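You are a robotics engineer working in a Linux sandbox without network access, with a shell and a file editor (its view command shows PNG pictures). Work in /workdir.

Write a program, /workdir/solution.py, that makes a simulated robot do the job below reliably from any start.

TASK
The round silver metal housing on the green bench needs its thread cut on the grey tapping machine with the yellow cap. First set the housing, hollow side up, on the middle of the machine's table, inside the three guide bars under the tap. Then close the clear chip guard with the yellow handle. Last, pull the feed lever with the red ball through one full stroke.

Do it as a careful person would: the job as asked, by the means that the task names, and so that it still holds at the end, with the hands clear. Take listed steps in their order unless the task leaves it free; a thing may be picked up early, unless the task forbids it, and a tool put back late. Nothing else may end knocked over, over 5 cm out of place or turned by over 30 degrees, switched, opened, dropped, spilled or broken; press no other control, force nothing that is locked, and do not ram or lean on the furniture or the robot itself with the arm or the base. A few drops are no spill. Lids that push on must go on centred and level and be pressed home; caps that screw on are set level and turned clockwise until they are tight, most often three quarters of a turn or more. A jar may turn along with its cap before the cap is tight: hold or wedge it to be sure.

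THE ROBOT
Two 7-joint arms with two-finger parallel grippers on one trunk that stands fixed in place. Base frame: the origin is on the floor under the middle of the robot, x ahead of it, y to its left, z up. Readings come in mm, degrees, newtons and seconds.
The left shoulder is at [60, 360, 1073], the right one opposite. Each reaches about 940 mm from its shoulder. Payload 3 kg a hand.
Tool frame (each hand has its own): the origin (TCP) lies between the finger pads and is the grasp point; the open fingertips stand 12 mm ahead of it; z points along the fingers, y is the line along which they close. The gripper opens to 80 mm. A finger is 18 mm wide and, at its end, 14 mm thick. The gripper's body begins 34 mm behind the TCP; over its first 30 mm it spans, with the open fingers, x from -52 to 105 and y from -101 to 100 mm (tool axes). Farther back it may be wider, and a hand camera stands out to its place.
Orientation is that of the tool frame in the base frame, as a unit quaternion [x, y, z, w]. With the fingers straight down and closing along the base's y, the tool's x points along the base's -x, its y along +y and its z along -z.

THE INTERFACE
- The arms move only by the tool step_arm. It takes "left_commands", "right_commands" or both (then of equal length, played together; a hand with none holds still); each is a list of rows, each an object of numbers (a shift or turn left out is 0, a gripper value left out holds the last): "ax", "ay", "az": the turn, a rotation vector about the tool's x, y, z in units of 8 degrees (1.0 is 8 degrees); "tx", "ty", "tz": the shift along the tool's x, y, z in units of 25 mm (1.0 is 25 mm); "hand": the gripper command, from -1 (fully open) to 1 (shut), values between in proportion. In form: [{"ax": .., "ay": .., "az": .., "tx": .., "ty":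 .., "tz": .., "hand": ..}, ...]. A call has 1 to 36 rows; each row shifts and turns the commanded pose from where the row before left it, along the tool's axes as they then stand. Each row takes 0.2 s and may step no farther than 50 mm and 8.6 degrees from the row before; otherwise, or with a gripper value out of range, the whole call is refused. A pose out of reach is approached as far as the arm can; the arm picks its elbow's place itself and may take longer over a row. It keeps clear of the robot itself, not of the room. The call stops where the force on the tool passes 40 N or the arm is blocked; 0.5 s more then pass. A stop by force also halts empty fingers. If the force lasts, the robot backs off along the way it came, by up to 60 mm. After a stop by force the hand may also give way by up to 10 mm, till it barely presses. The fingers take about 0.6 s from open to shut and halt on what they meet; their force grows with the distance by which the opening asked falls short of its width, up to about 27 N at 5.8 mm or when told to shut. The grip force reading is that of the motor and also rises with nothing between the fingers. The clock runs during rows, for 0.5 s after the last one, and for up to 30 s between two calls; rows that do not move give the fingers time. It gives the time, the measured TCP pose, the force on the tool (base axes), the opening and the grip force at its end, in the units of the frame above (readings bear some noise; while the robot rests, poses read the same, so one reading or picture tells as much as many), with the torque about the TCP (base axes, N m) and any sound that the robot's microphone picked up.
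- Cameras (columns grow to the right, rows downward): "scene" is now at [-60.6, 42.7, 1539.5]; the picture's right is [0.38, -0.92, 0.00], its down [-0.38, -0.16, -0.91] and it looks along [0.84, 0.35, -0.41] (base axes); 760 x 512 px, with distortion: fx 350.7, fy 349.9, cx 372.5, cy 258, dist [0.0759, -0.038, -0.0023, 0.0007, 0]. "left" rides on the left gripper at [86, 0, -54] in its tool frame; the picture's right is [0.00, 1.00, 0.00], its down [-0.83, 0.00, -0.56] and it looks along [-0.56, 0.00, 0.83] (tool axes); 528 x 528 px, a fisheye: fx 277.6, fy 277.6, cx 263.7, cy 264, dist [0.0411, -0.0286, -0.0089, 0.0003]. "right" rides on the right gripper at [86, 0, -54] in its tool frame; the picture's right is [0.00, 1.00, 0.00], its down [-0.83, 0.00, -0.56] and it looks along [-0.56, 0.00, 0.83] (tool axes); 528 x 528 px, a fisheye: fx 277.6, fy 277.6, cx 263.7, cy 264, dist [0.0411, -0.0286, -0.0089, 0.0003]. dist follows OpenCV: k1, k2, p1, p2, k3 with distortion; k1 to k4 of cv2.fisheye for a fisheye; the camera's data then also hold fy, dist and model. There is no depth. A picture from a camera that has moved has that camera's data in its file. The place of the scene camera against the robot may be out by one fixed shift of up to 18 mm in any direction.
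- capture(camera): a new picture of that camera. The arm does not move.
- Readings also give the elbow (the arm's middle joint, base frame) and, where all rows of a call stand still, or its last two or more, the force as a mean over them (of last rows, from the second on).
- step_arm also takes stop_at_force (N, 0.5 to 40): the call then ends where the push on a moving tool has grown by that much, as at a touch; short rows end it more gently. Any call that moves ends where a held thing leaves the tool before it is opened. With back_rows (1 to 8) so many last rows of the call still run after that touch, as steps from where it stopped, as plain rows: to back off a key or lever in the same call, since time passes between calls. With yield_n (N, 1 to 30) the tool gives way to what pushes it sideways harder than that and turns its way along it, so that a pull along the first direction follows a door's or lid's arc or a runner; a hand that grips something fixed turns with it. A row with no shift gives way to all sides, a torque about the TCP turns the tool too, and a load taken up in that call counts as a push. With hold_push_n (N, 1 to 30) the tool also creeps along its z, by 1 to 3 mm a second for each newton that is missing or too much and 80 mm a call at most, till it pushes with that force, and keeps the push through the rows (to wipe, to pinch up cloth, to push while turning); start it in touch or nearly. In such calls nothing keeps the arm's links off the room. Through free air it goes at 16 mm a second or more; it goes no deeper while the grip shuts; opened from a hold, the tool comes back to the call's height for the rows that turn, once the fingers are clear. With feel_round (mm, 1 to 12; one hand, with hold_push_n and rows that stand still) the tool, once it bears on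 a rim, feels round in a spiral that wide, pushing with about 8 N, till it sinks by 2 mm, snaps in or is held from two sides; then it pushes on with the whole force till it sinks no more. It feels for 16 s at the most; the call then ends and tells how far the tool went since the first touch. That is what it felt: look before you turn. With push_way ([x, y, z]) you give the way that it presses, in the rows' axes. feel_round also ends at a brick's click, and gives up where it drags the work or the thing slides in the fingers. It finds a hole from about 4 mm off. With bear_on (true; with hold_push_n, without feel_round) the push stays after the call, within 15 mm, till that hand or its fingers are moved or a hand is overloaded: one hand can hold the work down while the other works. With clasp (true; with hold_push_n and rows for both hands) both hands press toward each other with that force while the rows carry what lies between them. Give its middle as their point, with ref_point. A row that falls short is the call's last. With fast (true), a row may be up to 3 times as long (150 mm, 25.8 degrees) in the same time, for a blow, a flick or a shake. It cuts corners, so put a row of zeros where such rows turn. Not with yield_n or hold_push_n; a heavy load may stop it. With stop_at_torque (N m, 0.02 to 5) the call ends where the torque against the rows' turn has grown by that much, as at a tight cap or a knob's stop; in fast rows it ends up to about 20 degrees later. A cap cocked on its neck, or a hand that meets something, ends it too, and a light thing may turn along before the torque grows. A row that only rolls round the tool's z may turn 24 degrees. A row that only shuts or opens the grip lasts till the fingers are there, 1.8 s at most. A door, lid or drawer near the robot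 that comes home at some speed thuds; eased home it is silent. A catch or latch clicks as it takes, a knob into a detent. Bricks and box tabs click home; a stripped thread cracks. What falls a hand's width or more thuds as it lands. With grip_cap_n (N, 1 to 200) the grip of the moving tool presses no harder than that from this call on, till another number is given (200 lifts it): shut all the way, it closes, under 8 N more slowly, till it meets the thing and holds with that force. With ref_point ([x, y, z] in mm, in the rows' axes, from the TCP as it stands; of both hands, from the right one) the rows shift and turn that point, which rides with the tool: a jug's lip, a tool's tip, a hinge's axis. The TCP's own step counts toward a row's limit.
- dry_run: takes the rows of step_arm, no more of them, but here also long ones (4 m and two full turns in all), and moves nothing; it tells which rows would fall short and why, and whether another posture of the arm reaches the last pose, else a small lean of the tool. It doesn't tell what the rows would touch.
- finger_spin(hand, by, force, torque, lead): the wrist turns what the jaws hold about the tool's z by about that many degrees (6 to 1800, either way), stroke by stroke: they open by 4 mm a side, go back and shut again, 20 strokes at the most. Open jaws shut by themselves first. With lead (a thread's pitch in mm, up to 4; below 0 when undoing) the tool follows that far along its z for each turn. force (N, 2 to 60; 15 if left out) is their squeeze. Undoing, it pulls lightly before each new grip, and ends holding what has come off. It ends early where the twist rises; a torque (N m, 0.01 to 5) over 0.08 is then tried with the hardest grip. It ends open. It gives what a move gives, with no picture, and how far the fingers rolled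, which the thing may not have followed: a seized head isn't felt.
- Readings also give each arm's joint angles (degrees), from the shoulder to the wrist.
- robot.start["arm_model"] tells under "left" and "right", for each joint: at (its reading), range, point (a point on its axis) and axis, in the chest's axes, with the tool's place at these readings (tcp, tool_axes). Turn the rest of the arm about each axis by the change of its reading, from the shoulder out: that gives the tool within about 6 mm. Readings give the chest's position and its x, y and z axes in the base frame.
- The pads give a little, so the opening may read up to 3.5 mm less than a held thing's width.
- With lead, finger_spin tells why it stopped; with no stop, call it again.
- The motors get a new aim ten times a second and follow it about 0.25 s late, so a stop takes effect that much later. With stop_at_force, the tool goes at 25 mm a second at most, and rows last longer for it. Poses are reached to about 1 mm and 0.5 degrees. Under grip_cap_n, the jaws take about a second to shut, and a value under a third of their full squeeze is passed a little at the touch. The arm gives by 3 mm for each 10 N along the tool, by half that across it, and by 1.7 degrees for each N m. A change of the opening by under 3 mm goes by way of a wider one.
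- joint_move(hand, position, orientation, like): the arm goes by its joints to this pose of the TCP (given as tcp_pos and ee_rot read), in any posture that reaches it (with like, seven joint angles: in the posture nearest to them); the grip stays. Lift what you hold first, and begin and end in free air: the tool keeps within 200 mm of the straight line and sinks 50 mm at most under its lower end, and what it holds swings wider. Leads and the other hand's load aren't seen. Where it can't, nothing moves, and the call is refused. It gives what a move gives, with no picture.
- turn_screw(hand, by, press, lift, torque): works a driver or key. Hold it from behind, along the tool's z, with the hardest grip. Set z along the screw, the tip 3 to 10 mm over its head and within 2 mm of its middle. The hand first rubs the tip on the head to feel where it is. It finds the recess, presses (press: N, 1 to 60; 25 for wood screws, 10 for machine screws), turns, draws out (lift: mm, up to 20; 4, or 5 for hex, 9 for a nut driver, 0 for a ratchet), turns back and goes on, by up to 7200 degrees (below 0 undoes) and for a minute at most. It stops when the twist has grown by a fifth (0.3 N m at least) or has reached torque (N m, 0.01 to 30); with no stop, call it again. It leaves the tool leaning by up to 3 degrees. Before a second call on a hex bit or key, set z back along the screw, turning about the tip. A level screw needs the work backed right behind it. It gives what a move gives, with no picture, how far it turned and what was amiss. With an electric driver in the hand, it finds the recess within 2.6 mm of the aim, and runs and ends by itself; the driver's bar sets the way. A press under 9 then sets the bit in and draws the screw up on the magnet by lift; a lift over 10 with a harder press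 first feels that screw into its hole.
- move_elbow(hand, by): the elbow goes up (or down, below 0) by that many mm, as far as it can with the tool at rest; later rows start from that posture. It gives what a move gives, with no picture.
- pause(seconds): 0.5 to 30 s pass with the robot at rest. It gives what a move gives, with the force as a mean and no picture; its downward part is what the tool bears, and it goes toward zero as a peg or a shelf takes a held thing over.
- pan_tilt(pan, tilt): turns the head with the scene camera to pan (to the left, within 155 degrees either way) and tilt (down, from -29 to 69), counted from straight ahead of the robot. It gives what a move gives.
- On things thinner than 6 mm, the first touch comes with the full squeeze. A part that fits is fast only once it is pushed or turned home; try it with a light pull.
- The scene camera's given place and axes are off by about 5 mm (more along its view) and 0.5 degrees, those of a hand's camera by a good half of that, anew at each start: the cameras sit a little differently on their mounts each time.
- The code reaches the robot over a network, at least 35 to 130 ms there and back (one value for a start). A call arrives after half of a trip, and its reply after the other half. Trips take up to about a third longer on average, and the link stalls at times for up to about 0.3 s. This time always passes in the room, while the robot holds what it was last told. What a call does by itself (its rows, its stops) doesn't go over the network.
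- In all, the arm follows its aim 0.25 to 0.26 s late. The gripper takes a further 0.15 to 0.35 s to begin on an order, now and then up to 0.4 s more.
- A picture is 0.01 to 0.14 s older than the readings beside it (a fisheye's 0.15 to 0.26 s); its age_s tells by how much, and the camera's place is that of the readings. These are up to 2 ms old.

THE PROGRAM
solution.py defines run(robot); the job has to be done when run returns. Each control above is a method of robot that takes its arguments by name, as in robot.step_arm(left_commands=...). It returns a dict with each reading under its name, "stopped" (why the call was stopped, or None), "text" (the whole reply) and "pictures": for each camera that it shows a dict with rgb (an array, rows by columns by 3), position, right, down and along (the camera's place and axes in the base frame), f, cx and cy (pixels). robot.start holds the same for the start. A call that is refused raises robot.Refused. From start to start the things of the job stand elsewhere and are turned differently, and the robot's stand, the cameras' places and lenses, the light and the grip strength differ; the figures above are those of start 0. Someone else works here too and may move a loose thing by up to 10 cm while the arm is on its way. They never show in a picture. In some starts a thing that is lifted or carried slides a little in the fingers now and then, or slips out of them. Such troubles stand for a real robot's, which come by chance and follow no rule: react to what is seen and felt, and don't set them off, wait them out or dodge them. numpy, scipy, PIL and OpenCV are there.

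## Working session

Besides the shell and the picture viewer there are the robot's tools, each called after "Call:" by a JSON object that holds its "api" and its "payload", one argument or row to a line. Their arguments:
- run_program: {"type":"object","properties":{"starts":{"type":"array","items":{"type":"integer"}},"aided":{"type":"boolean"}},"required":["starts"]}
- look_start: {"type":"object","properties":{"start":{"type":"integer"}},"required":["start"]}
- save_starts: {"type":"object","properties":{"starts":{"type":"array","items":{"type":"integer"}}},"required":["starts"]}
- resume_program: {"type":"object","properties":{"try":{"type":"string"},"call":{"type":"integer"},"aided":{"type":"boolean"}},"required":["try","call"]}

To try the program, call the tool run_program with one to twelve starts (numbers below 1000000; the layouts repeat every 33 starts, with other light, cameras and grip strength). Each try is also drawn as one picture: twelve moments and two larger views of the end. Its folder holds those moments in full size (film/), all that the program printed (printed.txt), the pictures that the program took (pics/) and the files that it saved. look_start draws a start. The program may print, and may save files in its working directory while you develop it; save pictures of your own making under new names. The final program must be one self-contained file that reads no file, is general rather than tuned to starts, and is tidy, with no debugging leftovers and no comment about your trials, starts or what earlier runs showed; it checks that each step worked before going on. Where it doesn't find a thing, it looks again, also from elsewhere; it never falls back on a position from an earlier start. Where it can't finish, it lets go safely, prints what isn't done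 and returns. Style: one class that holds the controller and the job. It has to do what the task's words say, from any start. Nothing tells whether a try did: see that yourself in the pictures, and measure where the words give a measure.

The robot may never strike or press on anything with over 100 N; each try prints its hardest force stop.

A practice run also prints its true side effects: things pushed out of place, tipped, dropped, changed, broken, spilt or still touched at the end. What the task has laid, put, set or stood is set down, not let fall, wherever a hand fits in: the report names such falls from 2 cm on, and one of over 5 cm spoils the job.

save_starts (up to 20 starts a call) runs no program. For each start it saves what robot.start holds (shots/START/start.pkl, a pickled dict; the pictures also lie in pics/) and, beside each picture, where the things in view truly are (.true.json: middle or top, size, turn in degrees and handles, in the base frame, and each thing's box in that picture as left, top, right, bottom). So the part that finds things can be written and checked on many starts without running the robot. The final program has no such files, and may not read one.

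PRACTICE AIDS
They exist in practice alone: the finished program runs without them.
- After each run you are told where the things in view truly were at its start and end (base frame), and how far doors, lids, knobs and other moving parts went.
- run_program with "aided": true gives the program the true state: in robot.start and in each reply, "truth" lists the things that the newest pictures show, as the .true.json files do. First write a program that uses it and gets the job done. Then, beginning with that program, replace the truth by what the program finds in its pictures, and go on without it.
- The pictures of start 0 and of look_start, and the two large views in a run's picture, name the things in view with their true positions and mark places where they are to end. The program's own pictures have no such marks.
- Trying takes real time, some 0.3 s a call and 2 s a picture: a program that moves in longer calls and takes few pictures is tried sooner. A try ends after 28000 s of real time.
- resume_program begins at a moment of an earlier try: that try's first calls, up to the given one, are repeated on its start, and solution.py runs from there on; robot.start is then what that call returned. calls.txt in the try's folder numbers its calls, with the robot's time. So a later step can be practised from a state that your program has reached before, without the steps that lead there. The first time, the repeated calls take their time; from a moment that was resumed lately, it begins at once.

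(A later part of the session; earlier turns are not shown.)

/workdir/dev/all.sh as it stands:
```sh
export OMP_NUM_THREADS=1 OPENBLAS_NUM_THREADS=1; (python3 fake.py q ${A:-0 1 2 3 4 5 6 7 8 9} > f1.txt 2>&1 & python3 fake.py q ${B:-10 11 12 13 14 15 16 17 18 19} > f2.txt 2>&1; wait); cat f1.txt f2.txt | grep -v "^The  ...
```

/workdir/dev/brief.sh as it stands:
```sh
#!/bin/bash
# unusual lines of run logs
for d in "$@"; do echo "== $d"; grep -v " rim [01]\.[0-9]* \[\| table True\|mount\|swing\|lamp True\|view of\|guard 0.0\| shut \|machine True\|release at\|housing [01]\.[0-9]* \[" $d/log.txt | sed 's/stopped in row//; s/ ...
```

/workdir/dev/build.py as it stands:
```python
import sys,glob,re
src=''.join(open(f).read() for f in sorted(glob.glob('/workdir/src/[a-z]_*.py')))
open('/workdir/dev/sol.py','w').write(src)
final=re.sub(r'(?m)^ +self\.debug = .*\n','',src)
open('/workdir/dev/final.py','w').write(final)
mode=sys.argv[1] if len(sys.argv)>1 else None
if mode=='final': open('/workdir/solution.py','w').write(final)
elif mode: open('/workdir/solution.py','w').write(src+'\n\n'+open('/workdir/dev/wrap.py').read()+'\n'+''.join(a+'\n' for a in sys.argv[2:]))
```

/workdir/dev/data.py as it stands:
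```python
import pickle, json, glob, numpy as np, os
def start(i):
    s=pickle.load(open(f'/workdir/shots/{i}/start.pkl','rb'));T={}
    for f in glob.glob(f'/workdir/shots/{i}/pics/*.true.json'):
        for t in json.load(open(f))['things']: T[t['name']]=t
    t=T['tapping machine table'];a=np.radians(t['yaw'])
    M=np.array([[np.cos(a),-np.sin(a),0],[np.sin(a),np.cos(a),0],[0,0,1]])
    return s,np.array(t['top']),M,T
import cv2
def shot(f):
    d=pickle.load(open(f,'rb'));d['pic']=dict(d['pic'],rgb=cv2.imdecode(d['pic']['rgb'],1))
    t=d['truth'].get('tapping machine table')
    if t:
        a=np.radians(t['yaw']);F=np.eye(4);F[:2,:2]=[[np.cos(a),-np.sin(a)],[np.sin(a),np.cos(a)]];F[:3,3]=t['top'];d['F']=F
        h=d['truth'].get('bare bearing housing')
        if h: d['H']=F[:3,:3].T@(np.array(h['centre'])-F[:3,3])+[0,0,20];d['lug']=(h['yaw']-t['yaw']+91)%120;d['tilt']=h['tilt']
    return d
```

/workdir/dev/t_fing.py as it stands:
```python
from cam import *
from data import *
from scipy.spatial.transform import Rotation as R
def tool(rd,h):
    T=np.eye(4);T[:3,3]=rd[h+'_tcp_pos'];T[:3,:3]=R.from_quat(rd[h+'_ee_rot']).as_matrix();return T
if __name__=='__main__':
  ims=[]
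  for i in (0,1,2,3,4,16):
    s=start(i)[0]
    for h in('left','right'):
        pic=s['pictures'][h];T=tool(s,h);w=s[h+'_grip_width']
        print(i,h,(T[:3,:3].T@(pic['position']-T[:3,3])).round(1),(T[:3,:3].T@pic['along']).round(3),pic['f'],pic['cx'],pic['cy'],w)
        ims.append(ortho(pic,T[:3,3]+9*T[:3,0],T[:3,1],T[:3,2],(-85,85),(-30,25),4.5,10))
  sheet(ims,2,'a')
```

```bash
cd /workdir && for s in 23 7 27; do echo == $s; awk '/BEGIN the housing on the table/{f=1} /BEGIN the guard/{f=0} f' runs/025_start$s/log.txt | cut -c1-150 | head -14; done; python3 dev/build.py final; cp solution.py dev/final_v2.py
```

```text
== 23
 64 BEGIN the housing on the table right r7/6 hd 2>2 tilt 56 q [ -31.   65.   69.  106. -134.   55.  -80.] dq 3 t 170.3
 67   p15 rim 1.18 [42.7  1.5 40. ] lean 0.0 err [-0.2  0.1  0. ] tilt 0 tcp [120.9   4.8  32.3] w 23.6
 70   p16 rim 1.23 [31.2  3.6 40. ] lean 0.0 err [0.3 0.1 0. ] tilt 0 tcp [95.2  2.1 32.1] w 23.6
 74   p17 rim 1.18 [16.  -1.5 40. ] lean 0.0 err [0.1 0.2 0. ] tilt 0 tcp [76.5 -0.9 31.3] w 45.9
 78   p18 rim 1.17 [11.1 -2.6 40. ] lean 0.0 err [0.2 0.1 0. ] tilt 0 tcp [66.8  0.5 30.7] w 65.6
 81   p19 rim 1.19 [ 5.1 -1.3 40. ] lean 0.0 err [0.2 0.3 0. ] tilt 0 tcp [60.2  3.  31.4] w 65.6
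 84   p20 rim 1.19 [ 0.1 -0.3 40. ] lean 0.0 err [0.2 0.3 0. ] tilt 0 tcp [55.  4. 32.] w 65.6
 87   p21 table True 1.09 err [0.3 0.2] -0.2
 87   p21 housing 1.1 [-0.   0.3 40. ] lean 0.0 err [0.3 0.4 0. ] tilt 0 lugs 43.0 44 coils [288 -72 160 -76]
 89   shut 0.0 at [115.8   1.6 303.6] trueH [ 0.  0. 40.] lug 44 tilt 0
== 7
 47 BEGIN the housing on the table right r2/2 r3/6 r3/6 r2/6 r3/6 lX lX lX hd -1>-1 tilt 50 q [ -51.   75.   77.  113. -134.   57.  -95.] dq 0 t 106.4
 50   p12 rim 1.21 [80.7 -1.4 40. ] lean 0.0 err [ 0.2  1.  -0. ] tilt 0 tcp [157.8  -4.2  26.6] w 23.7
 53   p13 rim 1.24 [45.  -0.8 40. ] lean 0.0 err [ 0.5 -0.3 -0. ] tilt 0 tcp [109.6  -2.9  27.2] w 23.8
 56   p14 rim 1.25 [18.4 -0.4 40. ] lean 0.0 err [-0.1  0.4 -0. ] tilt 0 tcp [83.5 -2.1 26.5] w 23.8
 60   p15 rim 1.24 [16.6 -0.3 40. ] lean 0.0 err [ 0.1  0.5 -0. ] tilt 0 tcp [72.4 -2.1 26.3] w 66.8
 63   p16 rim 1.29 [ 6.7 -0.1 40. ] lean 0.0 err [ 0.2  0.8 -0. ] tilt 0 tcp [61.9 -1.6 26.5] w 66.6
 66   p17 rim 1.29 [-0.1  0.8 40. ] lean 0.0 err [ 0.4  0.7 -0. ] tilt 0 tcp [55.5 -1.1 26. ] w 66.6
 69   p18 table True 1.05 err [-0.1 -0.1] -0.4
 69   p18 housing 1.1 [-0.8  0.7 40. ] lean 0.0 err [ 0.1  0.6 -0. ] tilt 0 lugs 14.0 15 coils [160 -92 292 -92]
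 71   shut 0.1 at [115.7  -1.1 304.5] trueH [-1.  0. 40.] lug 15 tilt 0
== 27
 40 BEGIN the housing on the table right r15/6 hd -3>-3 tilt 56 q [ -33.   66.   70.  106. -134.   58.  -80.] dq 1 t 84.0
 43   p10 rim 1.23 [78.3 -4.4 40. ] lean 0.0 err [-0.   0.1 -0. ] tilt 0 tcp [156.5  -9.4  31.2] w 24.0
 47   p11 rim 1.37 [57.9 -1.7 40. ] lean 0.0 err [ 0.5 -0.2 -0. ] tilt 0 tcp [110.   -4.4  31.8] w 65.5
 50   p12 rim 1.23 [23. -0. 40.] lean 0.0 err [ 0.6  0.3 -0. ] tilt 0 tcp [75.5 -3.2 31.5] w 65.6
 53   p13 rim 1.25 [ 9.3 -0.2 40. ] lean 0.0 err [-0.1  0.1 -0. ] tilt 0 tcp [61.7 -2.8 31.2] w 65.6
 56   p14 rim 1.26 [ 3.4 -0.6 40. ] lean 0.0 err [ 0.1 -0.3 -0. ] tilt 0 tcp [55.9 -3.1 30.8] w 65.6
 59   p15 rim 1.3 [ 0.   0.2 40. ] lean 0.0 err [ 0.6  0.4 -0. ] tilt 0 tcp [52.4 -2.4 31.3] w 65.6
 62   p16 table True 1.09 err [-0.6 -0.1] 0.2
 62   p16 housing 1.15 [-0.4  0.4 40. ] lean 0.0 err [ 0.1  0.4 -0. ] tilt 0 lugs 96.0 97 coils [ 160 -132  292 -132]
 64   shut 0.2 at [114.9   0.4 305.2] trueH [-1.  0. 40.] lug 97 tilt 0
```

```bash
cd /workdir && bash dev/brief.sh runs/025_start23 | head -30; python3 dev/build.py dev "TRUE=0"; cd dev && bash all.sh
```

```text
== runs/025_start23
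 13 BEGIN the housing right r6/17 r6/21 r6/17 r6/17 r6/21 lX lX lX hd 58>66 tilt 41 dq 1 t 57.4
 30   STOP  12  F (([220.7, 108.3,  13.3]), ([-0.4, -0.7, -2.2]))
 37 BEGIN the housing right r6/13 r6/16 r6/13 r6/13 lX lX lX hd 58>66 tilt 41 dq 0 t 121.8
 57   STOP  10  F (([ 82.9, -22.5,  35.4]), ([-0.9, -0.4, -2. ]))
 64 BEGIN the housing on the table right r7/6 hd 2>2 tilt 56 dq 3 t 170.3
 89 BEGIN the guard right r15/4 hd -0>-0 tilt 50 dq 2 t 210.4
 92   STOP  19  F (([107.3,   0.8, 157.1]), ([ 0.5, -0.3,  0.5]))
 96   p22 guard 1.0 -0.0 max 0.94
 98 BEGIN the lever right r29/2 hd -0>-0 tilt 75 dq 0 t 238.8
132   stroke True 15 side 3 last [ 2.7  5.1 11.5] max 6.0
139 END t 309.5 cpu 75
0 OK [  14.   61.   18. -143.][ 75. 141.] top 53 end [-0.  0.] @table l30/2 | @H l30/0 | H lX lX l7/16 l7/16 rX rX rX | push l23/8 | guard l13/4 | lever l28/3 | @lamps l30/5
1 OK [  36.   68.   26. -202.][ 89. 142.] top 53 end [-0.  0.] @table l30/2 | @H l30/0 | H l9/14 | push l23/6 | guard l14/4 | lever l29/2 | @lamps l29/0
2 OK [  44.  123.   -6. -150.][ 91. 167.] top 53 end [-0.  0.] @table r30/5 | @H r8/16 | H rX rX rX rX rX lX lX lX rX rX r2/27 rX rX lX lX lX | push r14/5 | guard r14/5 | lever r19/2 | @lamps r27/2
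3 OK [  54.   42.   41. -136.][ 85. 126.] top 53 end [-0.  0.] @table l30/2 | @H l29/0 | H l9/12 | push l20/2 | guard l14/4 | lever lX lX lX lX r9/9 | @lamps r25/0
4 OK [  47.   73.   44. -129.][ 85. 145.] top 53 end [-0.  0.] @table r30/2 | @H r30/0 | H r12/14 | push r20/2 | guard r15/4 | lever r29/2 | @lamps r29/0
5 OK [  46.   59.   27. -205.][ 92. 134.] top 53 end [-0. -0.] @table l30/2 | @H l30/0 | H l11/12 | push l16/0 | guard l14/4 | lever l26/4 | @lamps l30/0
6 OK [  39.   63.   54. -128.][ 85. 141.] top 53 end [-0.  0.] @table r30/2 | @H r30/0 | H r3/15 rX r9/15 | push r23/6 | guard r14/4 | lever r29/2 | @lamps r29/0
7 OK [  60.   68.   44. -131.][ 91. 150.] top 53 end [-0.  0.] @table r30/5 | @H r30/0 | H r9/19 | push r7/6 | guard r15/4 | lever r29/2 | @lamps r29/0
8 OK [  53.   68.   35. -136.][ 89. 141.] top 53 end [-0. -0.] @table r30/5 | @H r30/0 | H r9/16 | push r9/0 | guard r15/4 | lever r29/2 | @lamps r29/0
9 OK [  45.   73.   25. -205.][ 91. 135.] top 53 end [-0.  0.] @table r30/2 | @H r30/0 | H r12/12 | push r15/6 | guard r15/4 | lever r29/2 | @lamps r29/0
10 OK [  25.   77.   11. -141.][ 78. 153.] top 53 end [-0.  0.] @table l30/5 | @H l30/3 | H l7/13 | push l16/0 | guard l15/4 | lever l29/2 | @lamps l28/0
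11 OK [  36.   68.   19. -153.][ 87. 140.] top 53 end [-0.  0.] @table l30/5 | @H l30/0 | H l9/17 | push l16/0 | guard l15/4 | lever l29/2 | @lamps l29/0
12 OK [  45.   78.   29. -139.][ 83. 148.] top 53 end [-0.  0.] @table l30/5 | @H l30/0 | H l9/16 | push l16/0 | guard l15/4 | lever l29/2 | @lamps l29/0
13 OK [  24.   62.   19. -199.][ 88. 126.] top 53 end [-0.  0.] @table r30/2 | @H r30/0 | H r15/16 | push r23/2 | guard r15/4 | lever r28/3 | @lamps r30/0
14 OK [  42.   59.   26. -205.][ 91. 139.] top 53 end [-0. -0.] @table l30/2 | @H l30/0 | H l12/11 | push l16/0 | guard l14/4 | lever l26/4 | @lamps l30/0
15 OK [  24.   79.   23. -206.][ 93. 142.] top 53 end [-0.  0.] @table r30/2 | @H r30/0 | H r6/12 r8/15 | push r22/6 | guard r15/4 | lever r29/2 | @lamps r29/0
16 OK [  48.   63.   38. -132.][ 88. 132.] top 53 end [-0.  0.] @table r30/2 | @H r30/0 | H r8/13 | push r20/2 | guard r15/4 | lever r28/3 | @lamps r30/0
17 OK [  16.   63.   19. -204.][ 87. 138.] top 53 end [-0.  0.] @table l30/2 | @H l29/3 | H l9/10 | push l16/4 | guard l15/4 | lever l28/3 | @lamps l30/5
18 OK [  36.   68.   18. -206.][ 86. 142.] top 53 end [-0. -0.] @table l30/2 | @H l30/0 | H l9/19 | push l14/0 | guard l14/4 | lever l29/2 | @lamps l29/0
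19 OK [  54.   41.   32. -181.][ 92. 130.] top 53 end [-0.  0.] @table l30/2 | @H l30/0 | H l8/9 | push l16/0 | guard l14/4 | lever l8/4 | @lamps l27/0
```

```bash
cd /workdir && sed -n 12,36p runs/025_start23/log.txt | cut -c1-170
```

```text
 13 BEGIN the housing right r6/17 r6/21 r6/17 r6/17 r6/21 lX lX lX hd 58>66 tilt 41 q [ -98.   79.   74.  142.  -78.   33. -206.] dq 1 t 57.4
 15   p04 rim 1.14 [260.1 294.8   5. ] lean 0.0 err [ 0.2  0.4 -0. ] tilt 0 tcp [322.8 300.5  44. ] w 24.0
 19   p05 rim 1.12 [260.  294.9   5. ] lean 0.0 err [ 0.2  0.4 -0. ] tilt 0 tcp [312.9 283.9  22.5] w 24.0
 22   shut 3.4 at [301.6 267.3   0.2] trueH [261. 287.   5.] lug 36 tilt 0
 25   p06 rim 1.04 [259.4 287.   16.9] lean 0.5 err [-0.5  0.6 -0.1] tilt 1 tcp [302.6 265.7  12.8] w 3.4
 28   p07 rim 1.05 [178.8 134.2  38.1] lean 1.6 err [-0.9  1.2  0.1] tilt 2 tcp [220.2 110.3  47.6] w 3.4
 30   STOP stopped in row 12 (right hand): the force on the tool change (array([220.7, 108.3,  13.3]), array([-0.4, -0.7, -2.2]))
 31   release at [221.  108.8  13.1] trueH [181. 131.   5.] lug 40 tilt 0
 35   p08 housing 1.2 [179.6 132.7   5. ] lean 0.0 err [-0.2  0.7 -0. ] tilt 0 lugs 39.0 40 coils [160 -76 288 -72]
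 37 BEGIN the housing right r6/13 r6/16 r6/13 r6/13 lX lX lX hd 58>66 tilt 41 q [ -66.   76.   72.  125.  -88.   26. -181.] dq 0 t 121.8
 39   p09 rim 1.19 [179.6 132.8   5. ] lean 0.0 err [-0.1  0.8 -0. ] tilt 0 tcp [242.7 140.5  43.1] w 24.1
 43   p10 rim 1.22 [179.7 132.6   5. ] lean 0.0 err [-0.   0.6 -0. ] tilt 0 tcp [231.7 123.   21.7] w 24.1
 46   shut 3.8 at [221.3 107.2   0.1] trueH [184. 133.   5.] lug 36 tilt 0
 49   p11 rim 1.0 [181.3 134.5  16.4] lean 0.7 err [-0.4  0.4  0.4] tilt 1 tcp [220.5 106.7  12.2] w 3.8
 52   p12 rim 0.97 [174.7 130.2  50.9] lean 0.1 err [-0.1  0.2 -0.1] tilt 0 tcp [215.7 105.4  46.7] w 3.8
 55   p13 rim 0.95 [42.9  1.5 51.7] lean 0.6 err [-0.6  0.2 -0.3] tilt 1 tcp [ 83.7 -23.5  47.7] w 3.8
 57   STOP stopped in row 10 (right hand): the force on the tool change (array([ 82.9, -22.5,  35.4]), array([-0.9, -0.4, -2. ]))
 58   release at [ 82.6 -22.5  36.3] trueH [43.  2. 41.] lug 39 tilt 1
 62   p14 table True 1.17 err [0.1 0.6] -0.1
 62   p14 housing 1.11 [42.4  1.6 40. ] lean 0.0 err [-0.5  0.2  0. ] tilt 0 lugs 38.0 39 coils [288 -72 160 -76]
 64 BEGIN the housing on the table right r7/6 hd 2>2 tilt 56 q [ -31.   65.   69.  106. -134.   55.  -80.] dq 3 t 170.3
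 67   p15 rim 1.18 [42.7  1.5 40. ] lean 0.0 err [-0.2  0.1  0. ] tilt 0 tcp [120.9   4.8  32.3] w 23.6
 70   p16 rim 1.23 [31.2  3.6 40. ] lean 0.0 err [0.3 0.1 0. ] tilt 0 tcp [95.2  2.1 32.1] w 23.6
 74   p17 rim 1.18 [16.  -1.5 40. ] lean 0.0 err [0.1 0.2 0. ] tilt 0 tcp [76.5 -0.9 31.3] w 45.9
 78   p18 rim 1.17 [11.1 -2.6 40. ] lean 0.0 err [0.2 0.1 0. ] tilt 0 tcp [66.8  0.5 30.7] w 65.6
```

Call:
{"api": "run_program", "payload": {
  "starts": [2,134,37,41,53,54],
  "aided": true
}}

```text
start 2: the program ran to its end; ended at 64 s after 12 calls; force stops 0; side effects: none; picture: runs/026_start2/film.png
truly, at the start (base frame, mm): bare bearing housing middle [384.0, -472.0, 820.0], turned 174.0 degrees; tapping machine table top [619.0, -619.0, 835.0], turned 135.0 degrees; tapping machine chip guard middle [535.0, -535.0, 1083.0], turned to 100.0 degrees (shut 0.0, open 100.0); tapping machine feed lever middle [570.0, -669.0, 1227.0], turned to -0.0 degrees (shut 0.0, open 100.0)
truly, at the end (base frame, mm): bare bearing housing middle [384.0, -472.0, 820.0], turned 174.0 degrees; tapping machine table top [619.0, -619.0, 835.0], turned 135.0 degrees; tapping machine chip guard middle [535.0, -535.0, 1083.0], turned to 100.0 degrees (shut 0.0, open 100.0); tapping machine feed lever middle [570.0, -669.0, 1227.0], turned to -0.0 degrees (shut 0.0, open 100.0); tapping machine power switch middle [704.0, -473.0, 1107.0], turned to 90.0 degrees (shut 0.0, open 90.0)
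truly, parts that move: tapping machine chip guard turns from 0 (shut) to 100 (open) degrees: 100 at the start, 100 to 100 on the way, 100 at the end; tapping machine feed lever turns from 0 (shut) to 100 (open) degrees: -0 at the start, -0 to -0 on the way, -0 at the end; tapping machine power switch turns from 0 (shut) to 90 (open) degrees: 90 at the start, 90 to 90 on the way, 90 at the end; tapping machine quill slides from 0 (shut) to 85 (open) mm: -0 at the start, -0 to -0 on the way, -0 at the end; tapping machine tap turns from 0 (shut) to 360 (open) degrees: 0 at the start, 0 to 0 on the way, 0 at the end
Not done: finding the machine and the housing, setting the housing on the table, closing the guard, pulling the lever (no arm has a clear way to a view of the table).

start 134: the program ran to its end; ended at 34 s after 11 calls; force stops 0; side effects: none; picture: runs/026_start134/film.png
truly, at the start (base frame, mm): bare bearing housing middle [384.0, -472.0, 820.0], turned 174.0 degrees; tapping machine table top [619.0, -619.0, 835.0], turned 135.0 degrees; tapping machine chip guard middle [535.0, -535.0, 1083.0], turned to 100.0 degrees (shut 0.0, open 100.0); tapping machine feed lever middle [570.0, -669.0, 1227.0], turned to -0.0 degrees (shut 0.0, open 100.0)
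truly, at the end (base frame, mm): bare bearing housing middle [384.0, -472.0, 820.0], turned 174.0 degrees; tapping machine table top [619.0, -619.0, 835.0], turned 135.0 degrees; tapping machine chip guard middle [535.0, -535.0, 1083.0], turned to 100.0 degrees (shut 0.0, open 100.0); tapping machine feed lever middle [570.0, -669.0, 1227.0], turned to -0.0 degrees (shut 0.0, open 100.0); tapping machine tap middle [619.0, -619.0, 983.0], turned to 0.0 degrees (shut 0.0, open 360.0); tapping machine quill middle [619.0, -619.0, 1075.0], slid to -0.0 (shut 0.0, open 85.0); tapping machine power switch middle [704.0, -473.0, 1107.0], turned to 90.0 degrees (shut 0.0, open 90.0); varnished stator middle [677.0, -310.0, 832.0], turned 177.0 degrees; varnished stator middle [769.0, -402.0, 832.0], turned 154.0 degrees
truly, parts that move: tapping machine chip guard turns from 0 (shut) to 100 (open) degrees: 100 at the start, 100 to 100 on the way, 100 at the end; tapping machine feed lever turns from 0 (shut) to 100 (open) degrees: -0 at the start, -0 to -0 on the way, -0 at the end; tapping machine power switch turns from 0 (shut) to 90 (open) degrees: 90 at the start, 90 to 90 on the way, 90 at the end; varnish oven temp dial turns from 0 (shut) to 270 (open) degrees: 0 at the start, 0 to 0 on the way, 0 at the end; tapping machine quill slides from 0 (shut) to 85 (open) mm: -0 at the start, -0 to -0 on the way, -0 at the end; tapping machine tap turns from 0 (shut) to 360 (open) degrees: 0 at the start, 0 to 0 on the way, 0 at the end
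The hand stays where it is: the arm found no clear way back from the machine.
Not done: setting the housing on the table, closing the guard, pulling the lever (the arm found no clear way back from the machine).
The hand stays where it is: the arm found no clear way back from the machine.

start 37: the program ran to its end; ended at 253 s after 134 calls; force stops 0; side effects: none; picture: runs/026_start37/film.png
truly, at the start (base frame, mm): bare bearing housing middle [611.0, -292.0, 820.0], turned 48.0 degrees; tapping machine table top [875.0, -50.0, 835.0], turned 180.0 degrees; tapping machine chip guard middle [756.0, -50.0, 1083.0], turned to 100.0 degrees (shut 0.0, open 100.0); tapping machine feed lever middle [876.0, -120.0, 1227.0], turned to -0.0 degrees (shut 0.0, open 100.0)
truly, at the end (base frame, mm): bare bearing housing middle [876.0, -49.0, 855.0], turned 82.0 degrees; tapping machine table top [875.0, -50.0, 835.0], turned 180.0 degrees; tapping machine chip guard middle [805.0, -50.0, 1006.0], turned to -0.0 degrees (shut 0.0, open 100.0); tapping machine feed lever middle [876.0, -120.0, 1227.0], turned to -0.0 degrees (shut 0.0, open 100.0); varnish oven temp dial middle [732.0, 435.0, 1178.0], turned to 0.0 degrees (shut 0.0, open 270.0)
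truly, parts that move: tapping machine chip guard turns from 0 (shut) to 100 (open) degrees: 100 at the start, -0 to 100 on the way, -0 at the end; tapping machine feed lever turns from 0 (shut) to 100 (open) degrees: -0 at the start, -0 to 89.6 on the way, -0 at the end; varnish oven temp dial turns from 0 (shut) to 270 (open) degrees: 0 at the start, 0 to 0 on the way, 0 at the end; tapping machine quill slides from 0 (shut) to 85 (open) mm: -0 at the start, -0 to 75.1 on the way, 0 at the end; tapping machine power switch turns from 0 (shut) to 90 (open) degrees: 90 at the start, 90 to 90 on the way, 90 at the end; tapping machine tap turns from 0 (shut) to 360 (open) degrees: 0 at the start, 0 to 140258 on the way, 140258 at the end; blow-off cabinet power switch turns from 0 (shut) to 90 (open) degrees: 0 at the start, 0 to 0 on the way, 0 at the end; blow-off cabinet door turns from 0 (shut) to 105 (open) degrees: 0 at the start, 0 to 0 on the way, 0 at the end
The housing is on the table, the guard is shut and the lever was pulled.

start 41: the program ran to its end; ended at 242 s after 123 calls; force stops 0; side effects: none; picture: runs/026_start41/film.png
truly, at the start (base frame, mm): bare bearing housing middle [612.0, -522.0, 820.0], turned 100.0 degrees; tapping machine table top [925.0, -300.0, 835.0], turned 180.0 degrees; tapping machine chip guard middle [806.0, -300.0, 1083.0], turned to 100.0 degrees (shut 0.0, open 100.0); tapping machine feed lever middle [926.0, -370.0, 1227.0], turned to -0.0 degrees (shut 0.0, open 100.0)
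truly, at the end (base frame, mm): bare bearing housing middle [926.0, -301.0, 855.0], turned 95.0 degrees; tapping machine table top [925.0, -300.0, 835.0], turned 180.0 degrees; tapping machine chip guard middle [855.0, -300.0, 1006.0], turned to -0.0 degrees (shut 0.0, open 100.0); tapping machine feed lever middle [926.0, -370.0, 1227.0], turned to -0.0 degrees (shut 0.0, open 100.0)
truly, parts that move: tapping machine chip guard turns from 0 (shut) to 100 (open) degrees: 100 at the start, -0 to 100 on the way, -0 at the end; tapping machine feed lever turns from 0 (shut) to 100 (open) degrees: -0 at the start, -0 to 89.7 on the way, -0 at the end; tapping machine power switch turns from 0 (shut) to 90 (open) degrees: 90 at the start, 90 to 90 on the way, 90 at the end; tapping machine quill slides from 0 (shut) to 85 (open) mm: -0 at the start, -0 to 75.1 on the way, 0 at the end; tapping machine tap turns from 0 (shut) to 360 (open) degrees: 0 at the start, 0 to 143096 on the way, 143096 at the end; varnish oven temp dial turns from 0 (shut) to 270 (open) degrees: 0 at the start, 0 to 0 on the way, 0 at the end; blow-off cabinet power switch turns from 0 (shut) to 90 (open) degrees: 0 at the start, 0 to 0 on the way, 0 at the end; blow-off cabinet door turns from 0 (shut) to 105 (open) degrees: 0 at the start, 0 to 0 on the way, 0 at the end
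The housing is on the table, the guard is shut and the lever was pulled.

start 53: the program ran to its end; ended at 238 s after 117 calls; force stops 0; side effects: none; picture: runs/026_start53/film.png
truly, at the start (base frame, mm): bare bearing housing middle [616.0, -246.0, 820.0], turned 57.0 degrees; tapping machine table top [875.0, -50.0, 835.0], turned -180.0 degrees; tapping machine chip guard middle [756.0, -50.0, 1083.0], turned to 100.0 degrees (shut 0.0, open 100.0); tapping machine feed lever middle [876.0, -120.0, 1227.0], turned to -0.0 degrees (shut 0.0, open 100.0)
truly, at the end (base frame, mm): bare bearing housing middle [875.0, -50.0, 855.0], turned 126.0 degrees; tapping machine table top [875.0, -50.0, 835.0], turned -180.0 degrees; tapping machine chip guard middle [805.0, -50.0, 1006.0], turned to -0.0 degrees (shut 0.0, open 100.0); tapping machine feed lever middle [876.0, -120.0, 1227.0], turned to -0.0 degrees (shut 0.0, open 100.0); varnish oven temp dial middle [732.0, 435.0, 1178.0], turned to 0.0 degrees (shut 0.0, open 270.0)
truly, parts that move: tapping machine chip guard turns from 0 (shut) to 100 (open) degrees: 100 at the start, -0 to 100 on the way, -0 at the end; tapping machine feed lever turns from 0 (shut) to 100 (open) degrees: -0 at the start, -0 to 89.7 on the way, -0 at the end; varnish oven temp dial turns from 0 (shut) to 270 (open) degrees: 0 at the start, 0 to 0 on the way, 0 at the end; tapping machine quill slides from 0 (shut) to 85 (open) mm: -0 at the start, -0 to 75.2 on the way, 0 at the end; tapping machine power switch turns from 0 (shut) to 90 (open) degrees: 90 at the start, 90 to 90 on the way, 90 at the end; tapping machine tap turns from 0 (shut) to 360 (open) degrees: 0 at the start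, 0 to 150009 on the way, 150009 at the end; blow-off cabinet power switch turns from 0 (shut) to 90 (open) degrees: 0 at the start, 0 to 0 on the way, 0 at the end; blow-off cabinet door turns from 0 (shut) to 105 (open) degrees: 0 at the start, 0 to 0 on the way, 0 at the end
The housing is on the table, the guard is shut and the lever was pulled.

start 54: the program ran to its end; ended at 252 s after 122 calls; force stops 0; side effects: none; picture: runs/026_start54/film.png
truly, at the start (base frame, mm): bare bearing housing middle [623.0, -273.0, 820.0], turned -98.0 degrees; tapping machine table top [875.0, 50.0, 835.0], turned 180.0 degrees; tapping machine chip guard middle [756.0, 50.0, 1083.0], turned to 100.0 degrees (shut 0.0, open 100.0); tapping machine feed lever middle [876.0, -20.0, 1227.0], turned to -0.0 degrees (shut 0.0, open 100.0)
truly, at the end (base frame, mm): bare bearing housing middle [876.0, 51.0, 855.0], turned -92.0 degrees; tapping machine table top [875.0, 50.0, 835.0], turned 180.0 degrees; tapping machine chip guard middle [805.0, 50.0, 1006.0], turned to -0.0 degrees (shut 0.0, open 100.0); tapping machine feed lever middle [876.0, -20.0, 1227.0], turned to -0.0 degrees (shut 0.0, open 100.0); varnish oven temp dial middle [732.0, 535.0, 1178.0], turned to 0.0 degrees (shut 0.0, open 270.0)
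truly, parts that move: tapping machine chip guard turns from 0 (shut) to 100 (open) degrees: 100 at the start, -0 to 100 on the way, -0 at the end; tapping machine feed lever turns from 0 (shut) to 100 (open) degrees: -0 at the start, -0 to 89.7 on the way, -0 at the end; varnish oven temp dial turns from 0 (shut) to 270 (open) degrees: 0 at the start, 0 to 0 on the way, 0 at the end; tapping machine quill slides from 0 (shut) to 85 (open) mm: -0 at the start, -0 to 75.1 on the way, 0 at the end; tapping machine power switch turns from 0 (shut) to 90 (open) degrees: 90 at the start, 90 to 90 on the way, 90 at the end; tapping machine tap turns from 0 (shut) to 360 (open) degrees: 0 at the start, 0 to 142662 on the way, 142662 at the end; blow-off cabinet power switch turns from 0 (shut) to 90 (open) degrees: 0 at the start, 0 to 0 on the way, 0 at the end; blow-off cabinet door turns from 0 (shut) to 105 (open) degrees: 0 at the start, 0 to 0 on the way, 0 at the end
The housing is on the table, the guard is shut and the lever was pulled.
```

```bash
cd /workdir && for s in 2 134; do echo == $s; head -30 runs/026_start$s/log.txt | cut -c1-200; cat runs/026_start$s/calls.txt | cut -c1-160 | head -14; done
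```

```text
== 2
  0 mount left [ 85.7   2.9 -54. ] 1.43
  1 swing left [-37.  -14.7   7.8   3.2  14.7 -12.5 -23.2] 6.9
  1 mount right [ 82.8  -2.4 -55.7] 1.32
  2 swing right [ 3.5  1.7  0.1 -0.3 -1.6  1.8  2.7] 12.2
  4   p01 table True 1.46 err [-6.7  5.2] -0.1
  4 machine True err [-6.7  5.2] -0.1
  5 swing right [  90.8 -140.6 -145.4    6.9   66.7  -47.2  -52.4] 20.0
  6 swing right [ 2.6  1.4  0.  -0.3 -1.1  1.1  2.1] 25.1
  7 swing right [  88.7 -140.5 -144.4    7.1   68.3  -48.4  -53. ] 31.8
  8 swing right [ 3.4  1.6  0.  -0.3 -1.6  1.7  2.3] 37.6
  9 swing right [  90.3 -140.1 -144.5    7.1   67.   -47.4  -52.3] 45.7
 10 swing right [ 3.3  1.7  0.  -0.4 -1.4  1.7  2.3] 50.8
 11 swing right [  90.7 -140.7 -145.2    6.9   66.6  -47.2  -52.2] 58.7
 12 swing right [ 3.2  1.6  0.1 -0.4 -1.4  1.6  2.3] 63.9
 12 END trueH [270.1  62.2   5. ] lug 10 tilt 0 {'chip guard': 100.0, 'feed lever': -0.0, 'power switch': 90.0, 'quill': -0.0, 'tap': 0.0} t 63.9 cpu 10
1 6.9 s joint_move
2 12.2 s joint_move
3 13.3 s pause
4 13.3 s capture
5 20.0 s joint_move
6 25.1 s joint_move
7 31.8 s joint_move
8 37.6 s joint_move
9 45.7 s joint_move
10 50.8 s joint_move
11 58.7 s joint_move
12 63.9 s joint_move
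== 134
  0 mount left [ 84.7  -2.1 -54. ] 1.42
  1 swing left [-36.7 -14.9   7.8   2.9  14.6 -12.2 -23.1] 7.1
  1 mount right [ 89.4   4.4 -56.6] 1.31
  2 swing right [ 3.5  1.7  0.1 -0.4 -1.4  1.8  2.6] 12.8
  4   p01 table True 1.3 err [-2.9  5.8] -0.4
  4 machine True err [-2.9  5.8] -0.4
  5 swing right [-1.3 -1.9 -0.2 -0.1  1.2 -2.3 -0.3] 18.1
  6 BEGIN a view of the table right r30/5 hd -30>-30 tilt 78 q [ -59.   41.   83.  139. -102.  118.  -35.] dq 3 t 22.5
  8   p02 table True 1.54 err [-0.7 -1.4] 0.1
  9 BEGIN a view of the housing right r4/11 r10/17 hd -27>-27 tilt 24 q [ 20. -37. -32. 168. -58.  49. -75.] dq 146 t 32.2
 11   p03 housing 1.38 [270.8  62.4   5. ] lean 0.0 err [-0. -1.  0.] tilt 0 lugs 9.0 10 coils [ 180 -260   48 -260]
 11 END trueH [270.1  62.2   5. ] lug 10 tilt 0 {'chip guard': 100.0, 'feed lever': -0.0, 'power switch': 90.0, 'p dial': 0.0, 'quill': -0.0, 'tap': 0.0} t 33.4 cpu 125
1 7.1 s joint_move
2 12.8 s joint_move
3 13.9 s pause
4 14.1 s capture
5 18.1 s joint_move
6 22.5 s step_arm
7 23.7 s pause
8 23.8 s capture
9 32.2 s step_arm
10 33.4 s pause
11 33.5 s capture
```

View /workdir/runs/026_start134/film.png

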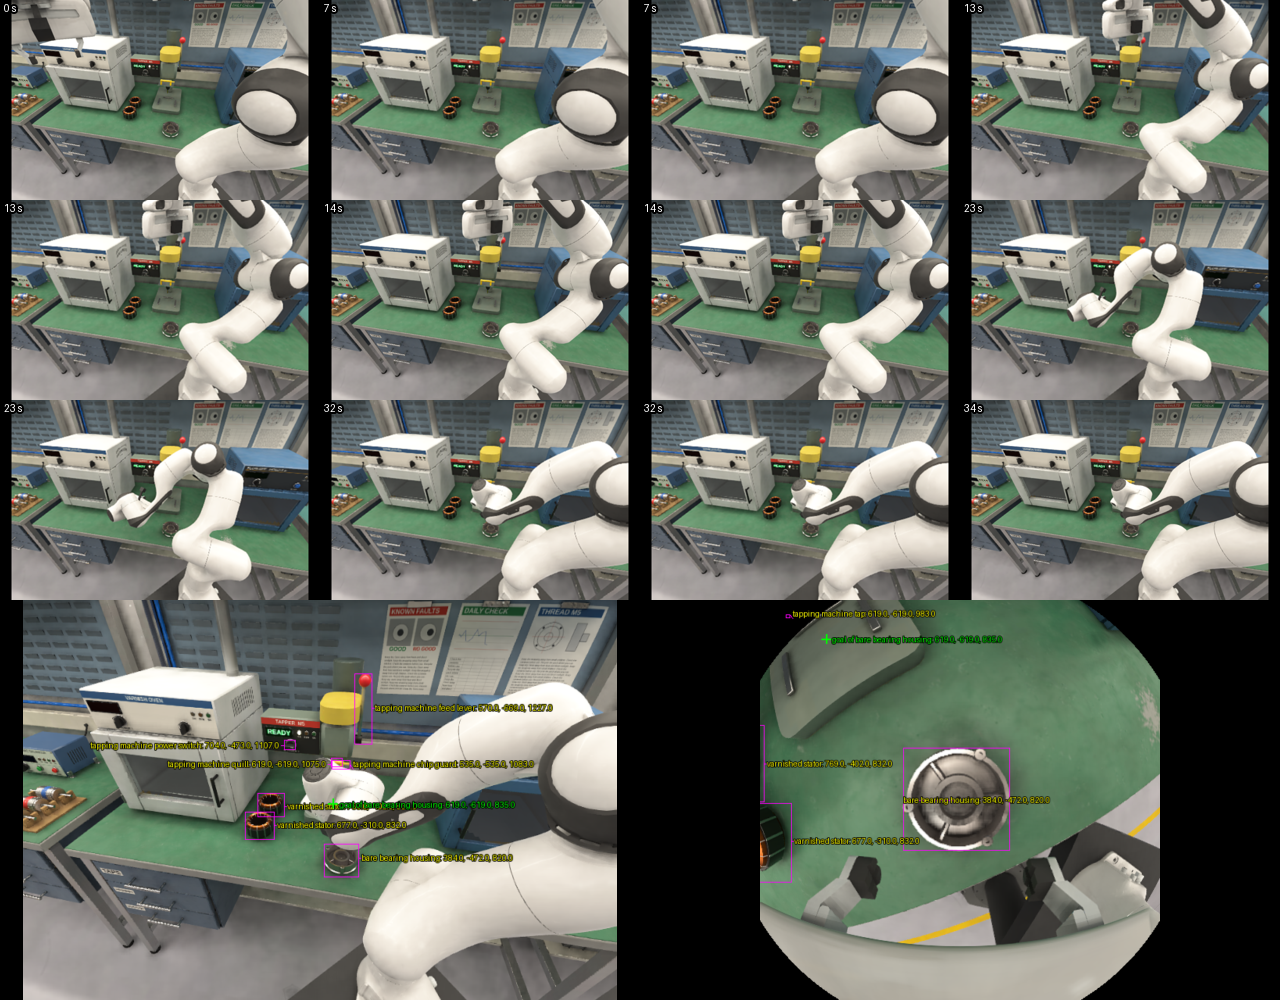

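```bash
cd /workdir && cat dev/load.py; python3 - <<'EOF'
import pickle
d=pickle.load(open('runs/026_start134/p03.pkl','rb'))
print(d.keys()); print(d['readings'].keys())
for n in (1,2,3):
    d=pickle.load(open('runs/026_start134/p%02d.pkl'%n,'rb'));r=d['readings']
    print(r['right_joint angles'],r['right_tcp_pos'],r['right_elbow'],r['text'][:300].replace('\n','|'))
EOF
cat runs/026_start2/printed.txt | head; ls runs/026_start2; grep -h "swing" runs/01[5-9]_start2/log.txt runs/02*_start2/log.txt runs/0*_start{35,68}/log.txt 2>/dev/null | head -30
```

```text
import sol,glob,numpy as np,re,os,pickle
from data import *
from t_fing import tool
class R:pass
_m={}
def job(i):
    r=R();r.start=start(i%33 if not os.path.exists('../shots/%d'%i) else i)[0];j=sol.TappingJob(r)
    return j
def dumps(pat,hand=True):
    for rd in sorted(glob.glob('../runs/'+pat)):
        i=int(rd.split('start')[1]);j=job(i);own=i>=33
        if not own:
            for h in('left','right'):
                if (i,h) not in _m: j.read_mount(dict(j.robot.start['pictures'][h]),h);_m[i,h]=j.mounts[h]
        for f in sorted(glob.glob(rd+'/p*.pkl')):
            d=shot(f);h=d['camera'];d['name']=rd.split('/')[-1].replace('start','')+f[-7:-4]
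            if h=='scene':
                if hand: continue
            else:
                d['T']=tool(d['readings'],h)
                if not own: d['pic']['position']=j.carried(d['T'],_m[i,h])
                j.hand=h
            j.readings.update(d['readings']);j.machine=d.get('F',d['machine']);yield j,d
dict_keys(['pic', 'truth', 'readings', 'who', 'camera', 'machine', 'housing', 'grip'])
dict_keys(['stopped', 'text', 'time_s', 'left_tcp_pos', 'left_ee_rot', 'left_ft_force', 'left_ft_torque', 'left_grip_width', 'left_gripper_force', 'left_joint angles', 'left_elbow', 'right_tcp_pos', 'right_ee_rot', 'right_ft_force', 'right_ft_torque', 'right_grip_width', 'right_gripper_force', 'right_joint angles', 'right_elbow', 'chest position', 'chest axes', 'head pan, tilt', 'left_mean force', 'right_mean force', 'taken', "right joints allow a turn about the tool's z of"])
[-96.4, 58.7, 148.0, 101.5, -34.4, 129.8, -136.4] [360.2, -397.2, 1373.1] [76.8, -598.8, 1296.3] taken
[-59.3, 41.2, 83.5, 138.9, -101.9, 117.7, -35.2] [540.9, -402.4, 991.9] [240.8, -503.9, 1304.3] taken
[19.8, -37.1, -32.3, 168.2, -58.4, 49.4, -75.0] [381.7, -452.2, 963.6] [-50.3, -445.5, 1368.1] taken
Not done: finding the machine and the housing, setting the housing on the table, closing the guard, pulling the lever (no arm has a clear way to a view of the table).
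calls.txt
film
film.png
log.txt
p01.pkl
pics
printed.txt
solution.py
  1 swing left [-36.8 -14.8   7.7   3.1  14.7 -12.3 -23.1] 7.2
  2 swing right [ 3.4  2.   0.2 -0.2 -1.5  1.4  2.6] 12.6
  5 swing right [  95.  -152.8 -152.8    7.    57.9  -45.   -51.7] 21.4
  1 swing left [-36.9 -15.    7.7   2.9  14.7 -12.2 -23.5] 6.5
  2 swing right [ 3.4  1.8  0.  -0.3 -1.2  1.5  2.3] 11.3
  3 swing right [-1.2 -1.6  0.1  0.   0.8 -1.5 -0.1] 13.4
  4 swing right [ 3.3  1.8  0.  -0.4 -1.3  1.6  2.6] 15.5
  5 swing right [-6.1 -8.1 -0.4  0.1  4.7 -8.7 -0.5] 17.4
  6 swing right [-1.8 -0.7  0.2  0.4  0.5 -0.9 -1.1] 19.5
  7 swing right [-1.  -1.1  0.2  0.2  0.4 -1.2  0.2] 21.6
  8 swing right [ 1.9  1.   0.  -0.1 -0.8  1.   1.4] 23.7
  9 swing right [-4.8 -6.2  0.2  0.1  3.7 -6.9 -0.5] 26.0
 10 swing right [-7.4 -3.4  0.5  0.8  2.8 -3.4 -5.2] 28.2
 11 swing right [-1.2 -1.7  0.  -0.1  1.2 -1.7 -0.2] 30.3
 12 swing right [ 3.6  2.   0.2 -0.3 -1.7  1.7  2.4] 32.4
 13 swing right [-1.1 -3.  -0.1  0.1  1.2 -2.8 -0.1] 34.5
 14 swing right [ 3.5  1.8  0.  -0.5 -1.4  1.8  2.5] 36.6
 15 swing right [-0.6 -0.5  0.   0.3  0.2 -0.7 -0.1] 38.7
 16 swing right [ 3.6  1.9  0.1 -0.4 -1.5  1.7  2.5] 41.0
 17 swing right [ 1.2  1.  -0.4 -0.2 -0.6  1.5  0.2] 43.3
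 18 swing right [-12.3  -5.7   1.1   1.5   4.9  -5.4  -8.4] 45.4
 19 swing right [-1.5 -2.  -0.3 -0.1  1.3 -2.4 -0.2] 47.6
 20 swing right [ 3.5  2.   0.2 -0.3 -1.7  1.6  2.5] 49.6
 21 swing right [  80.1 -151.3 -149.6    7.9   66.8  -56.7  -56. ] 54.9
 22 swing right [ 3.5  1.9  0.1 -0.3 -1.5  1.7  2.8] 59.7
 23 swing right [ 1.9  1.8 -0.9 -0.1 -1.8  2.   1.1] 62.2
 24 swing right [-9.  -3.9  0.7  1.3  3.4 -4.3 -6.2] 64.7
 25 swing right [ 1.4  2.1 -0.7 -0.3 -2.8  1.6  1.9] 67.5
 26 swing right [-19.7  -8.6   2.6   2.2   7.8  -8.  -13.1] 70.4
 27 swing right [ 1.6  1.7 -0.8  0.  -1.7  1.9  0.8] 72.7
```

```bash
cd /workdir && for f in runs/*/log.txt; do awk -v f=$f '/swing/{gsub(/[\[\]]/," "); m=0; for(i=4;i<=10;i++){v=$i<0?-$i:$i; if(v>m)m=v}; if(m>12) print f,$1,$3,m}' $f; done | head -40; echo; grep -h -o "dq [0-9]*" runs/*/log.txt | awk '{print $2}' | sort -n | uniq -c | tr '\n' ';'; echo; grep "dq [1-9][0-9]" runs/*/log.txt | cut -c1-190 | head -20
```

```text
runs/009_start1/log.txt 2 right 36.8
runs/012_start0/log.txt 2 right 36.8
runs/012_start0/log.txt 128 left 16
runs/012_start16/log.txt 1 left 36.8
runs/012_start2/log.txt 1 left 36.9
runs/012_start3/log.txt 1 left 36.7
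runs/012_start4/log.txt 1 left 37
runs/012_start7/log.txt 1 left 36.7
runs/015_start0/log.txt 2 right 36.8
runs/015_start2/log.txt 1 left 36.8
runs/015_start2/log.txt 5 right 152.8
runs/015_start4/log.txt 1 left 37
runs/015_start7/log.txt 1 left 36.9
runs/016_start2/log.txt 1 left 36.9
runs/016_start2/log.txt 18 right 12.3
runs/016_start2/log.txt 21 right 151.3
runs/016_start2/log.txt 26 right 19.7
runs/016_start2/log.txt 28 right 13.2
runs/017_start10/log.txt 1 left 36.6
runs/017_start10/log.txt 2 right 36.8
runs/017_start17/log.txt 1 left 36.9
runs/017_start19/log.txt 2 right 36.9
runs/017_start2/log.txt 1 left 36.7
runs/017_start2/log.txt 5 right 145.2
runs/017_start2/log.txt 7 right 144.1
runs/017_start6/log.txt 1 left 36.8
runs/017_start8/log.txt 119 right 15
runs/018_start34/log.txt 110 left 14.7
runs/018_start38/log.txt 1 left 37
runs/018_start38/log.txt 2 right 37
runs/018_start44/log.txt 1 left 36.9
runs/018_start44/log.txt 2 right 36.8
runs/018_start44/log.txt 115 left 19.9
runs/018_start45/log.txt 1 left 36.7
runs/018_start45/log.txt 2 right 36.7
runs/018_start48/log.txt 1 left 37
runs/018_start49/log.txt 1 left 36.8
runs/019_start13/log.txt 2 right 36.8
runs/019_start14/log.txt 1 left 36.9
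runs/019_start18/log.txt 1 left 36.8

    122 0;    234 1;     75 2;     27 3;     18 4;      6 5;      5 6;      1 7;      1 8;      1 11;      1 25;      1 34;      1 40;      1 42;      1 96;      1 146;
runs/012_start2/log.txt:  9 BEGIN a view of the housing right r22/11 hd -28>-28 tilt 24 q [-135.   54.  123.  165.  -74.   70.  -67.] dq 11 t 30.2
runs/015_start2/log.txt:  6 BEGIN a view of the table right r19/5 hd -30>-30 tilt 78 q [-78. -75.  96. 146.  -7.  31. -80.] dq 96 t 25.6
runs/017_start2/log.txt: 17 BEGIN the housing right r8/50 hd 82>52 tilt 15 q [-137.   53.   91.  158.  -66.   42. -205.] dq 42 t 82.7
runs/019_start35/log.txt: 17 BEGIN the housing right r9/50 hd 82>52 tilt 15 q [-136.   54.   90.  158.  -67.   42. -204.] dq 40 t 95.5
runs/019_start35/log.txt: 54 BEGIN the housing right rX r8/12 hd -9>20 tilt 41 q [-111.   49.   92.  161. -117.   67.  -58.] dq 25 t 195.7
runs/023_start23/log.txt: 23 BEGIN the housing right rX rX rX rX rX lX lX lX r-3/56 r-3/56 r-3/40 r-3/43 r-3/52 lX lX lX hd -34>66 tilt 41 q [ -52.   53.   77.  132. -109.   74.  -58.] dq 34
runs/026_start134/log.txt:  9 BEGIN a view of the housing right r4/11 r10/17 hd -27>-27 tilt 24 q [ 20. -37. -32. 168. -58.  49. -75.] dq 146 t 32.2
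```

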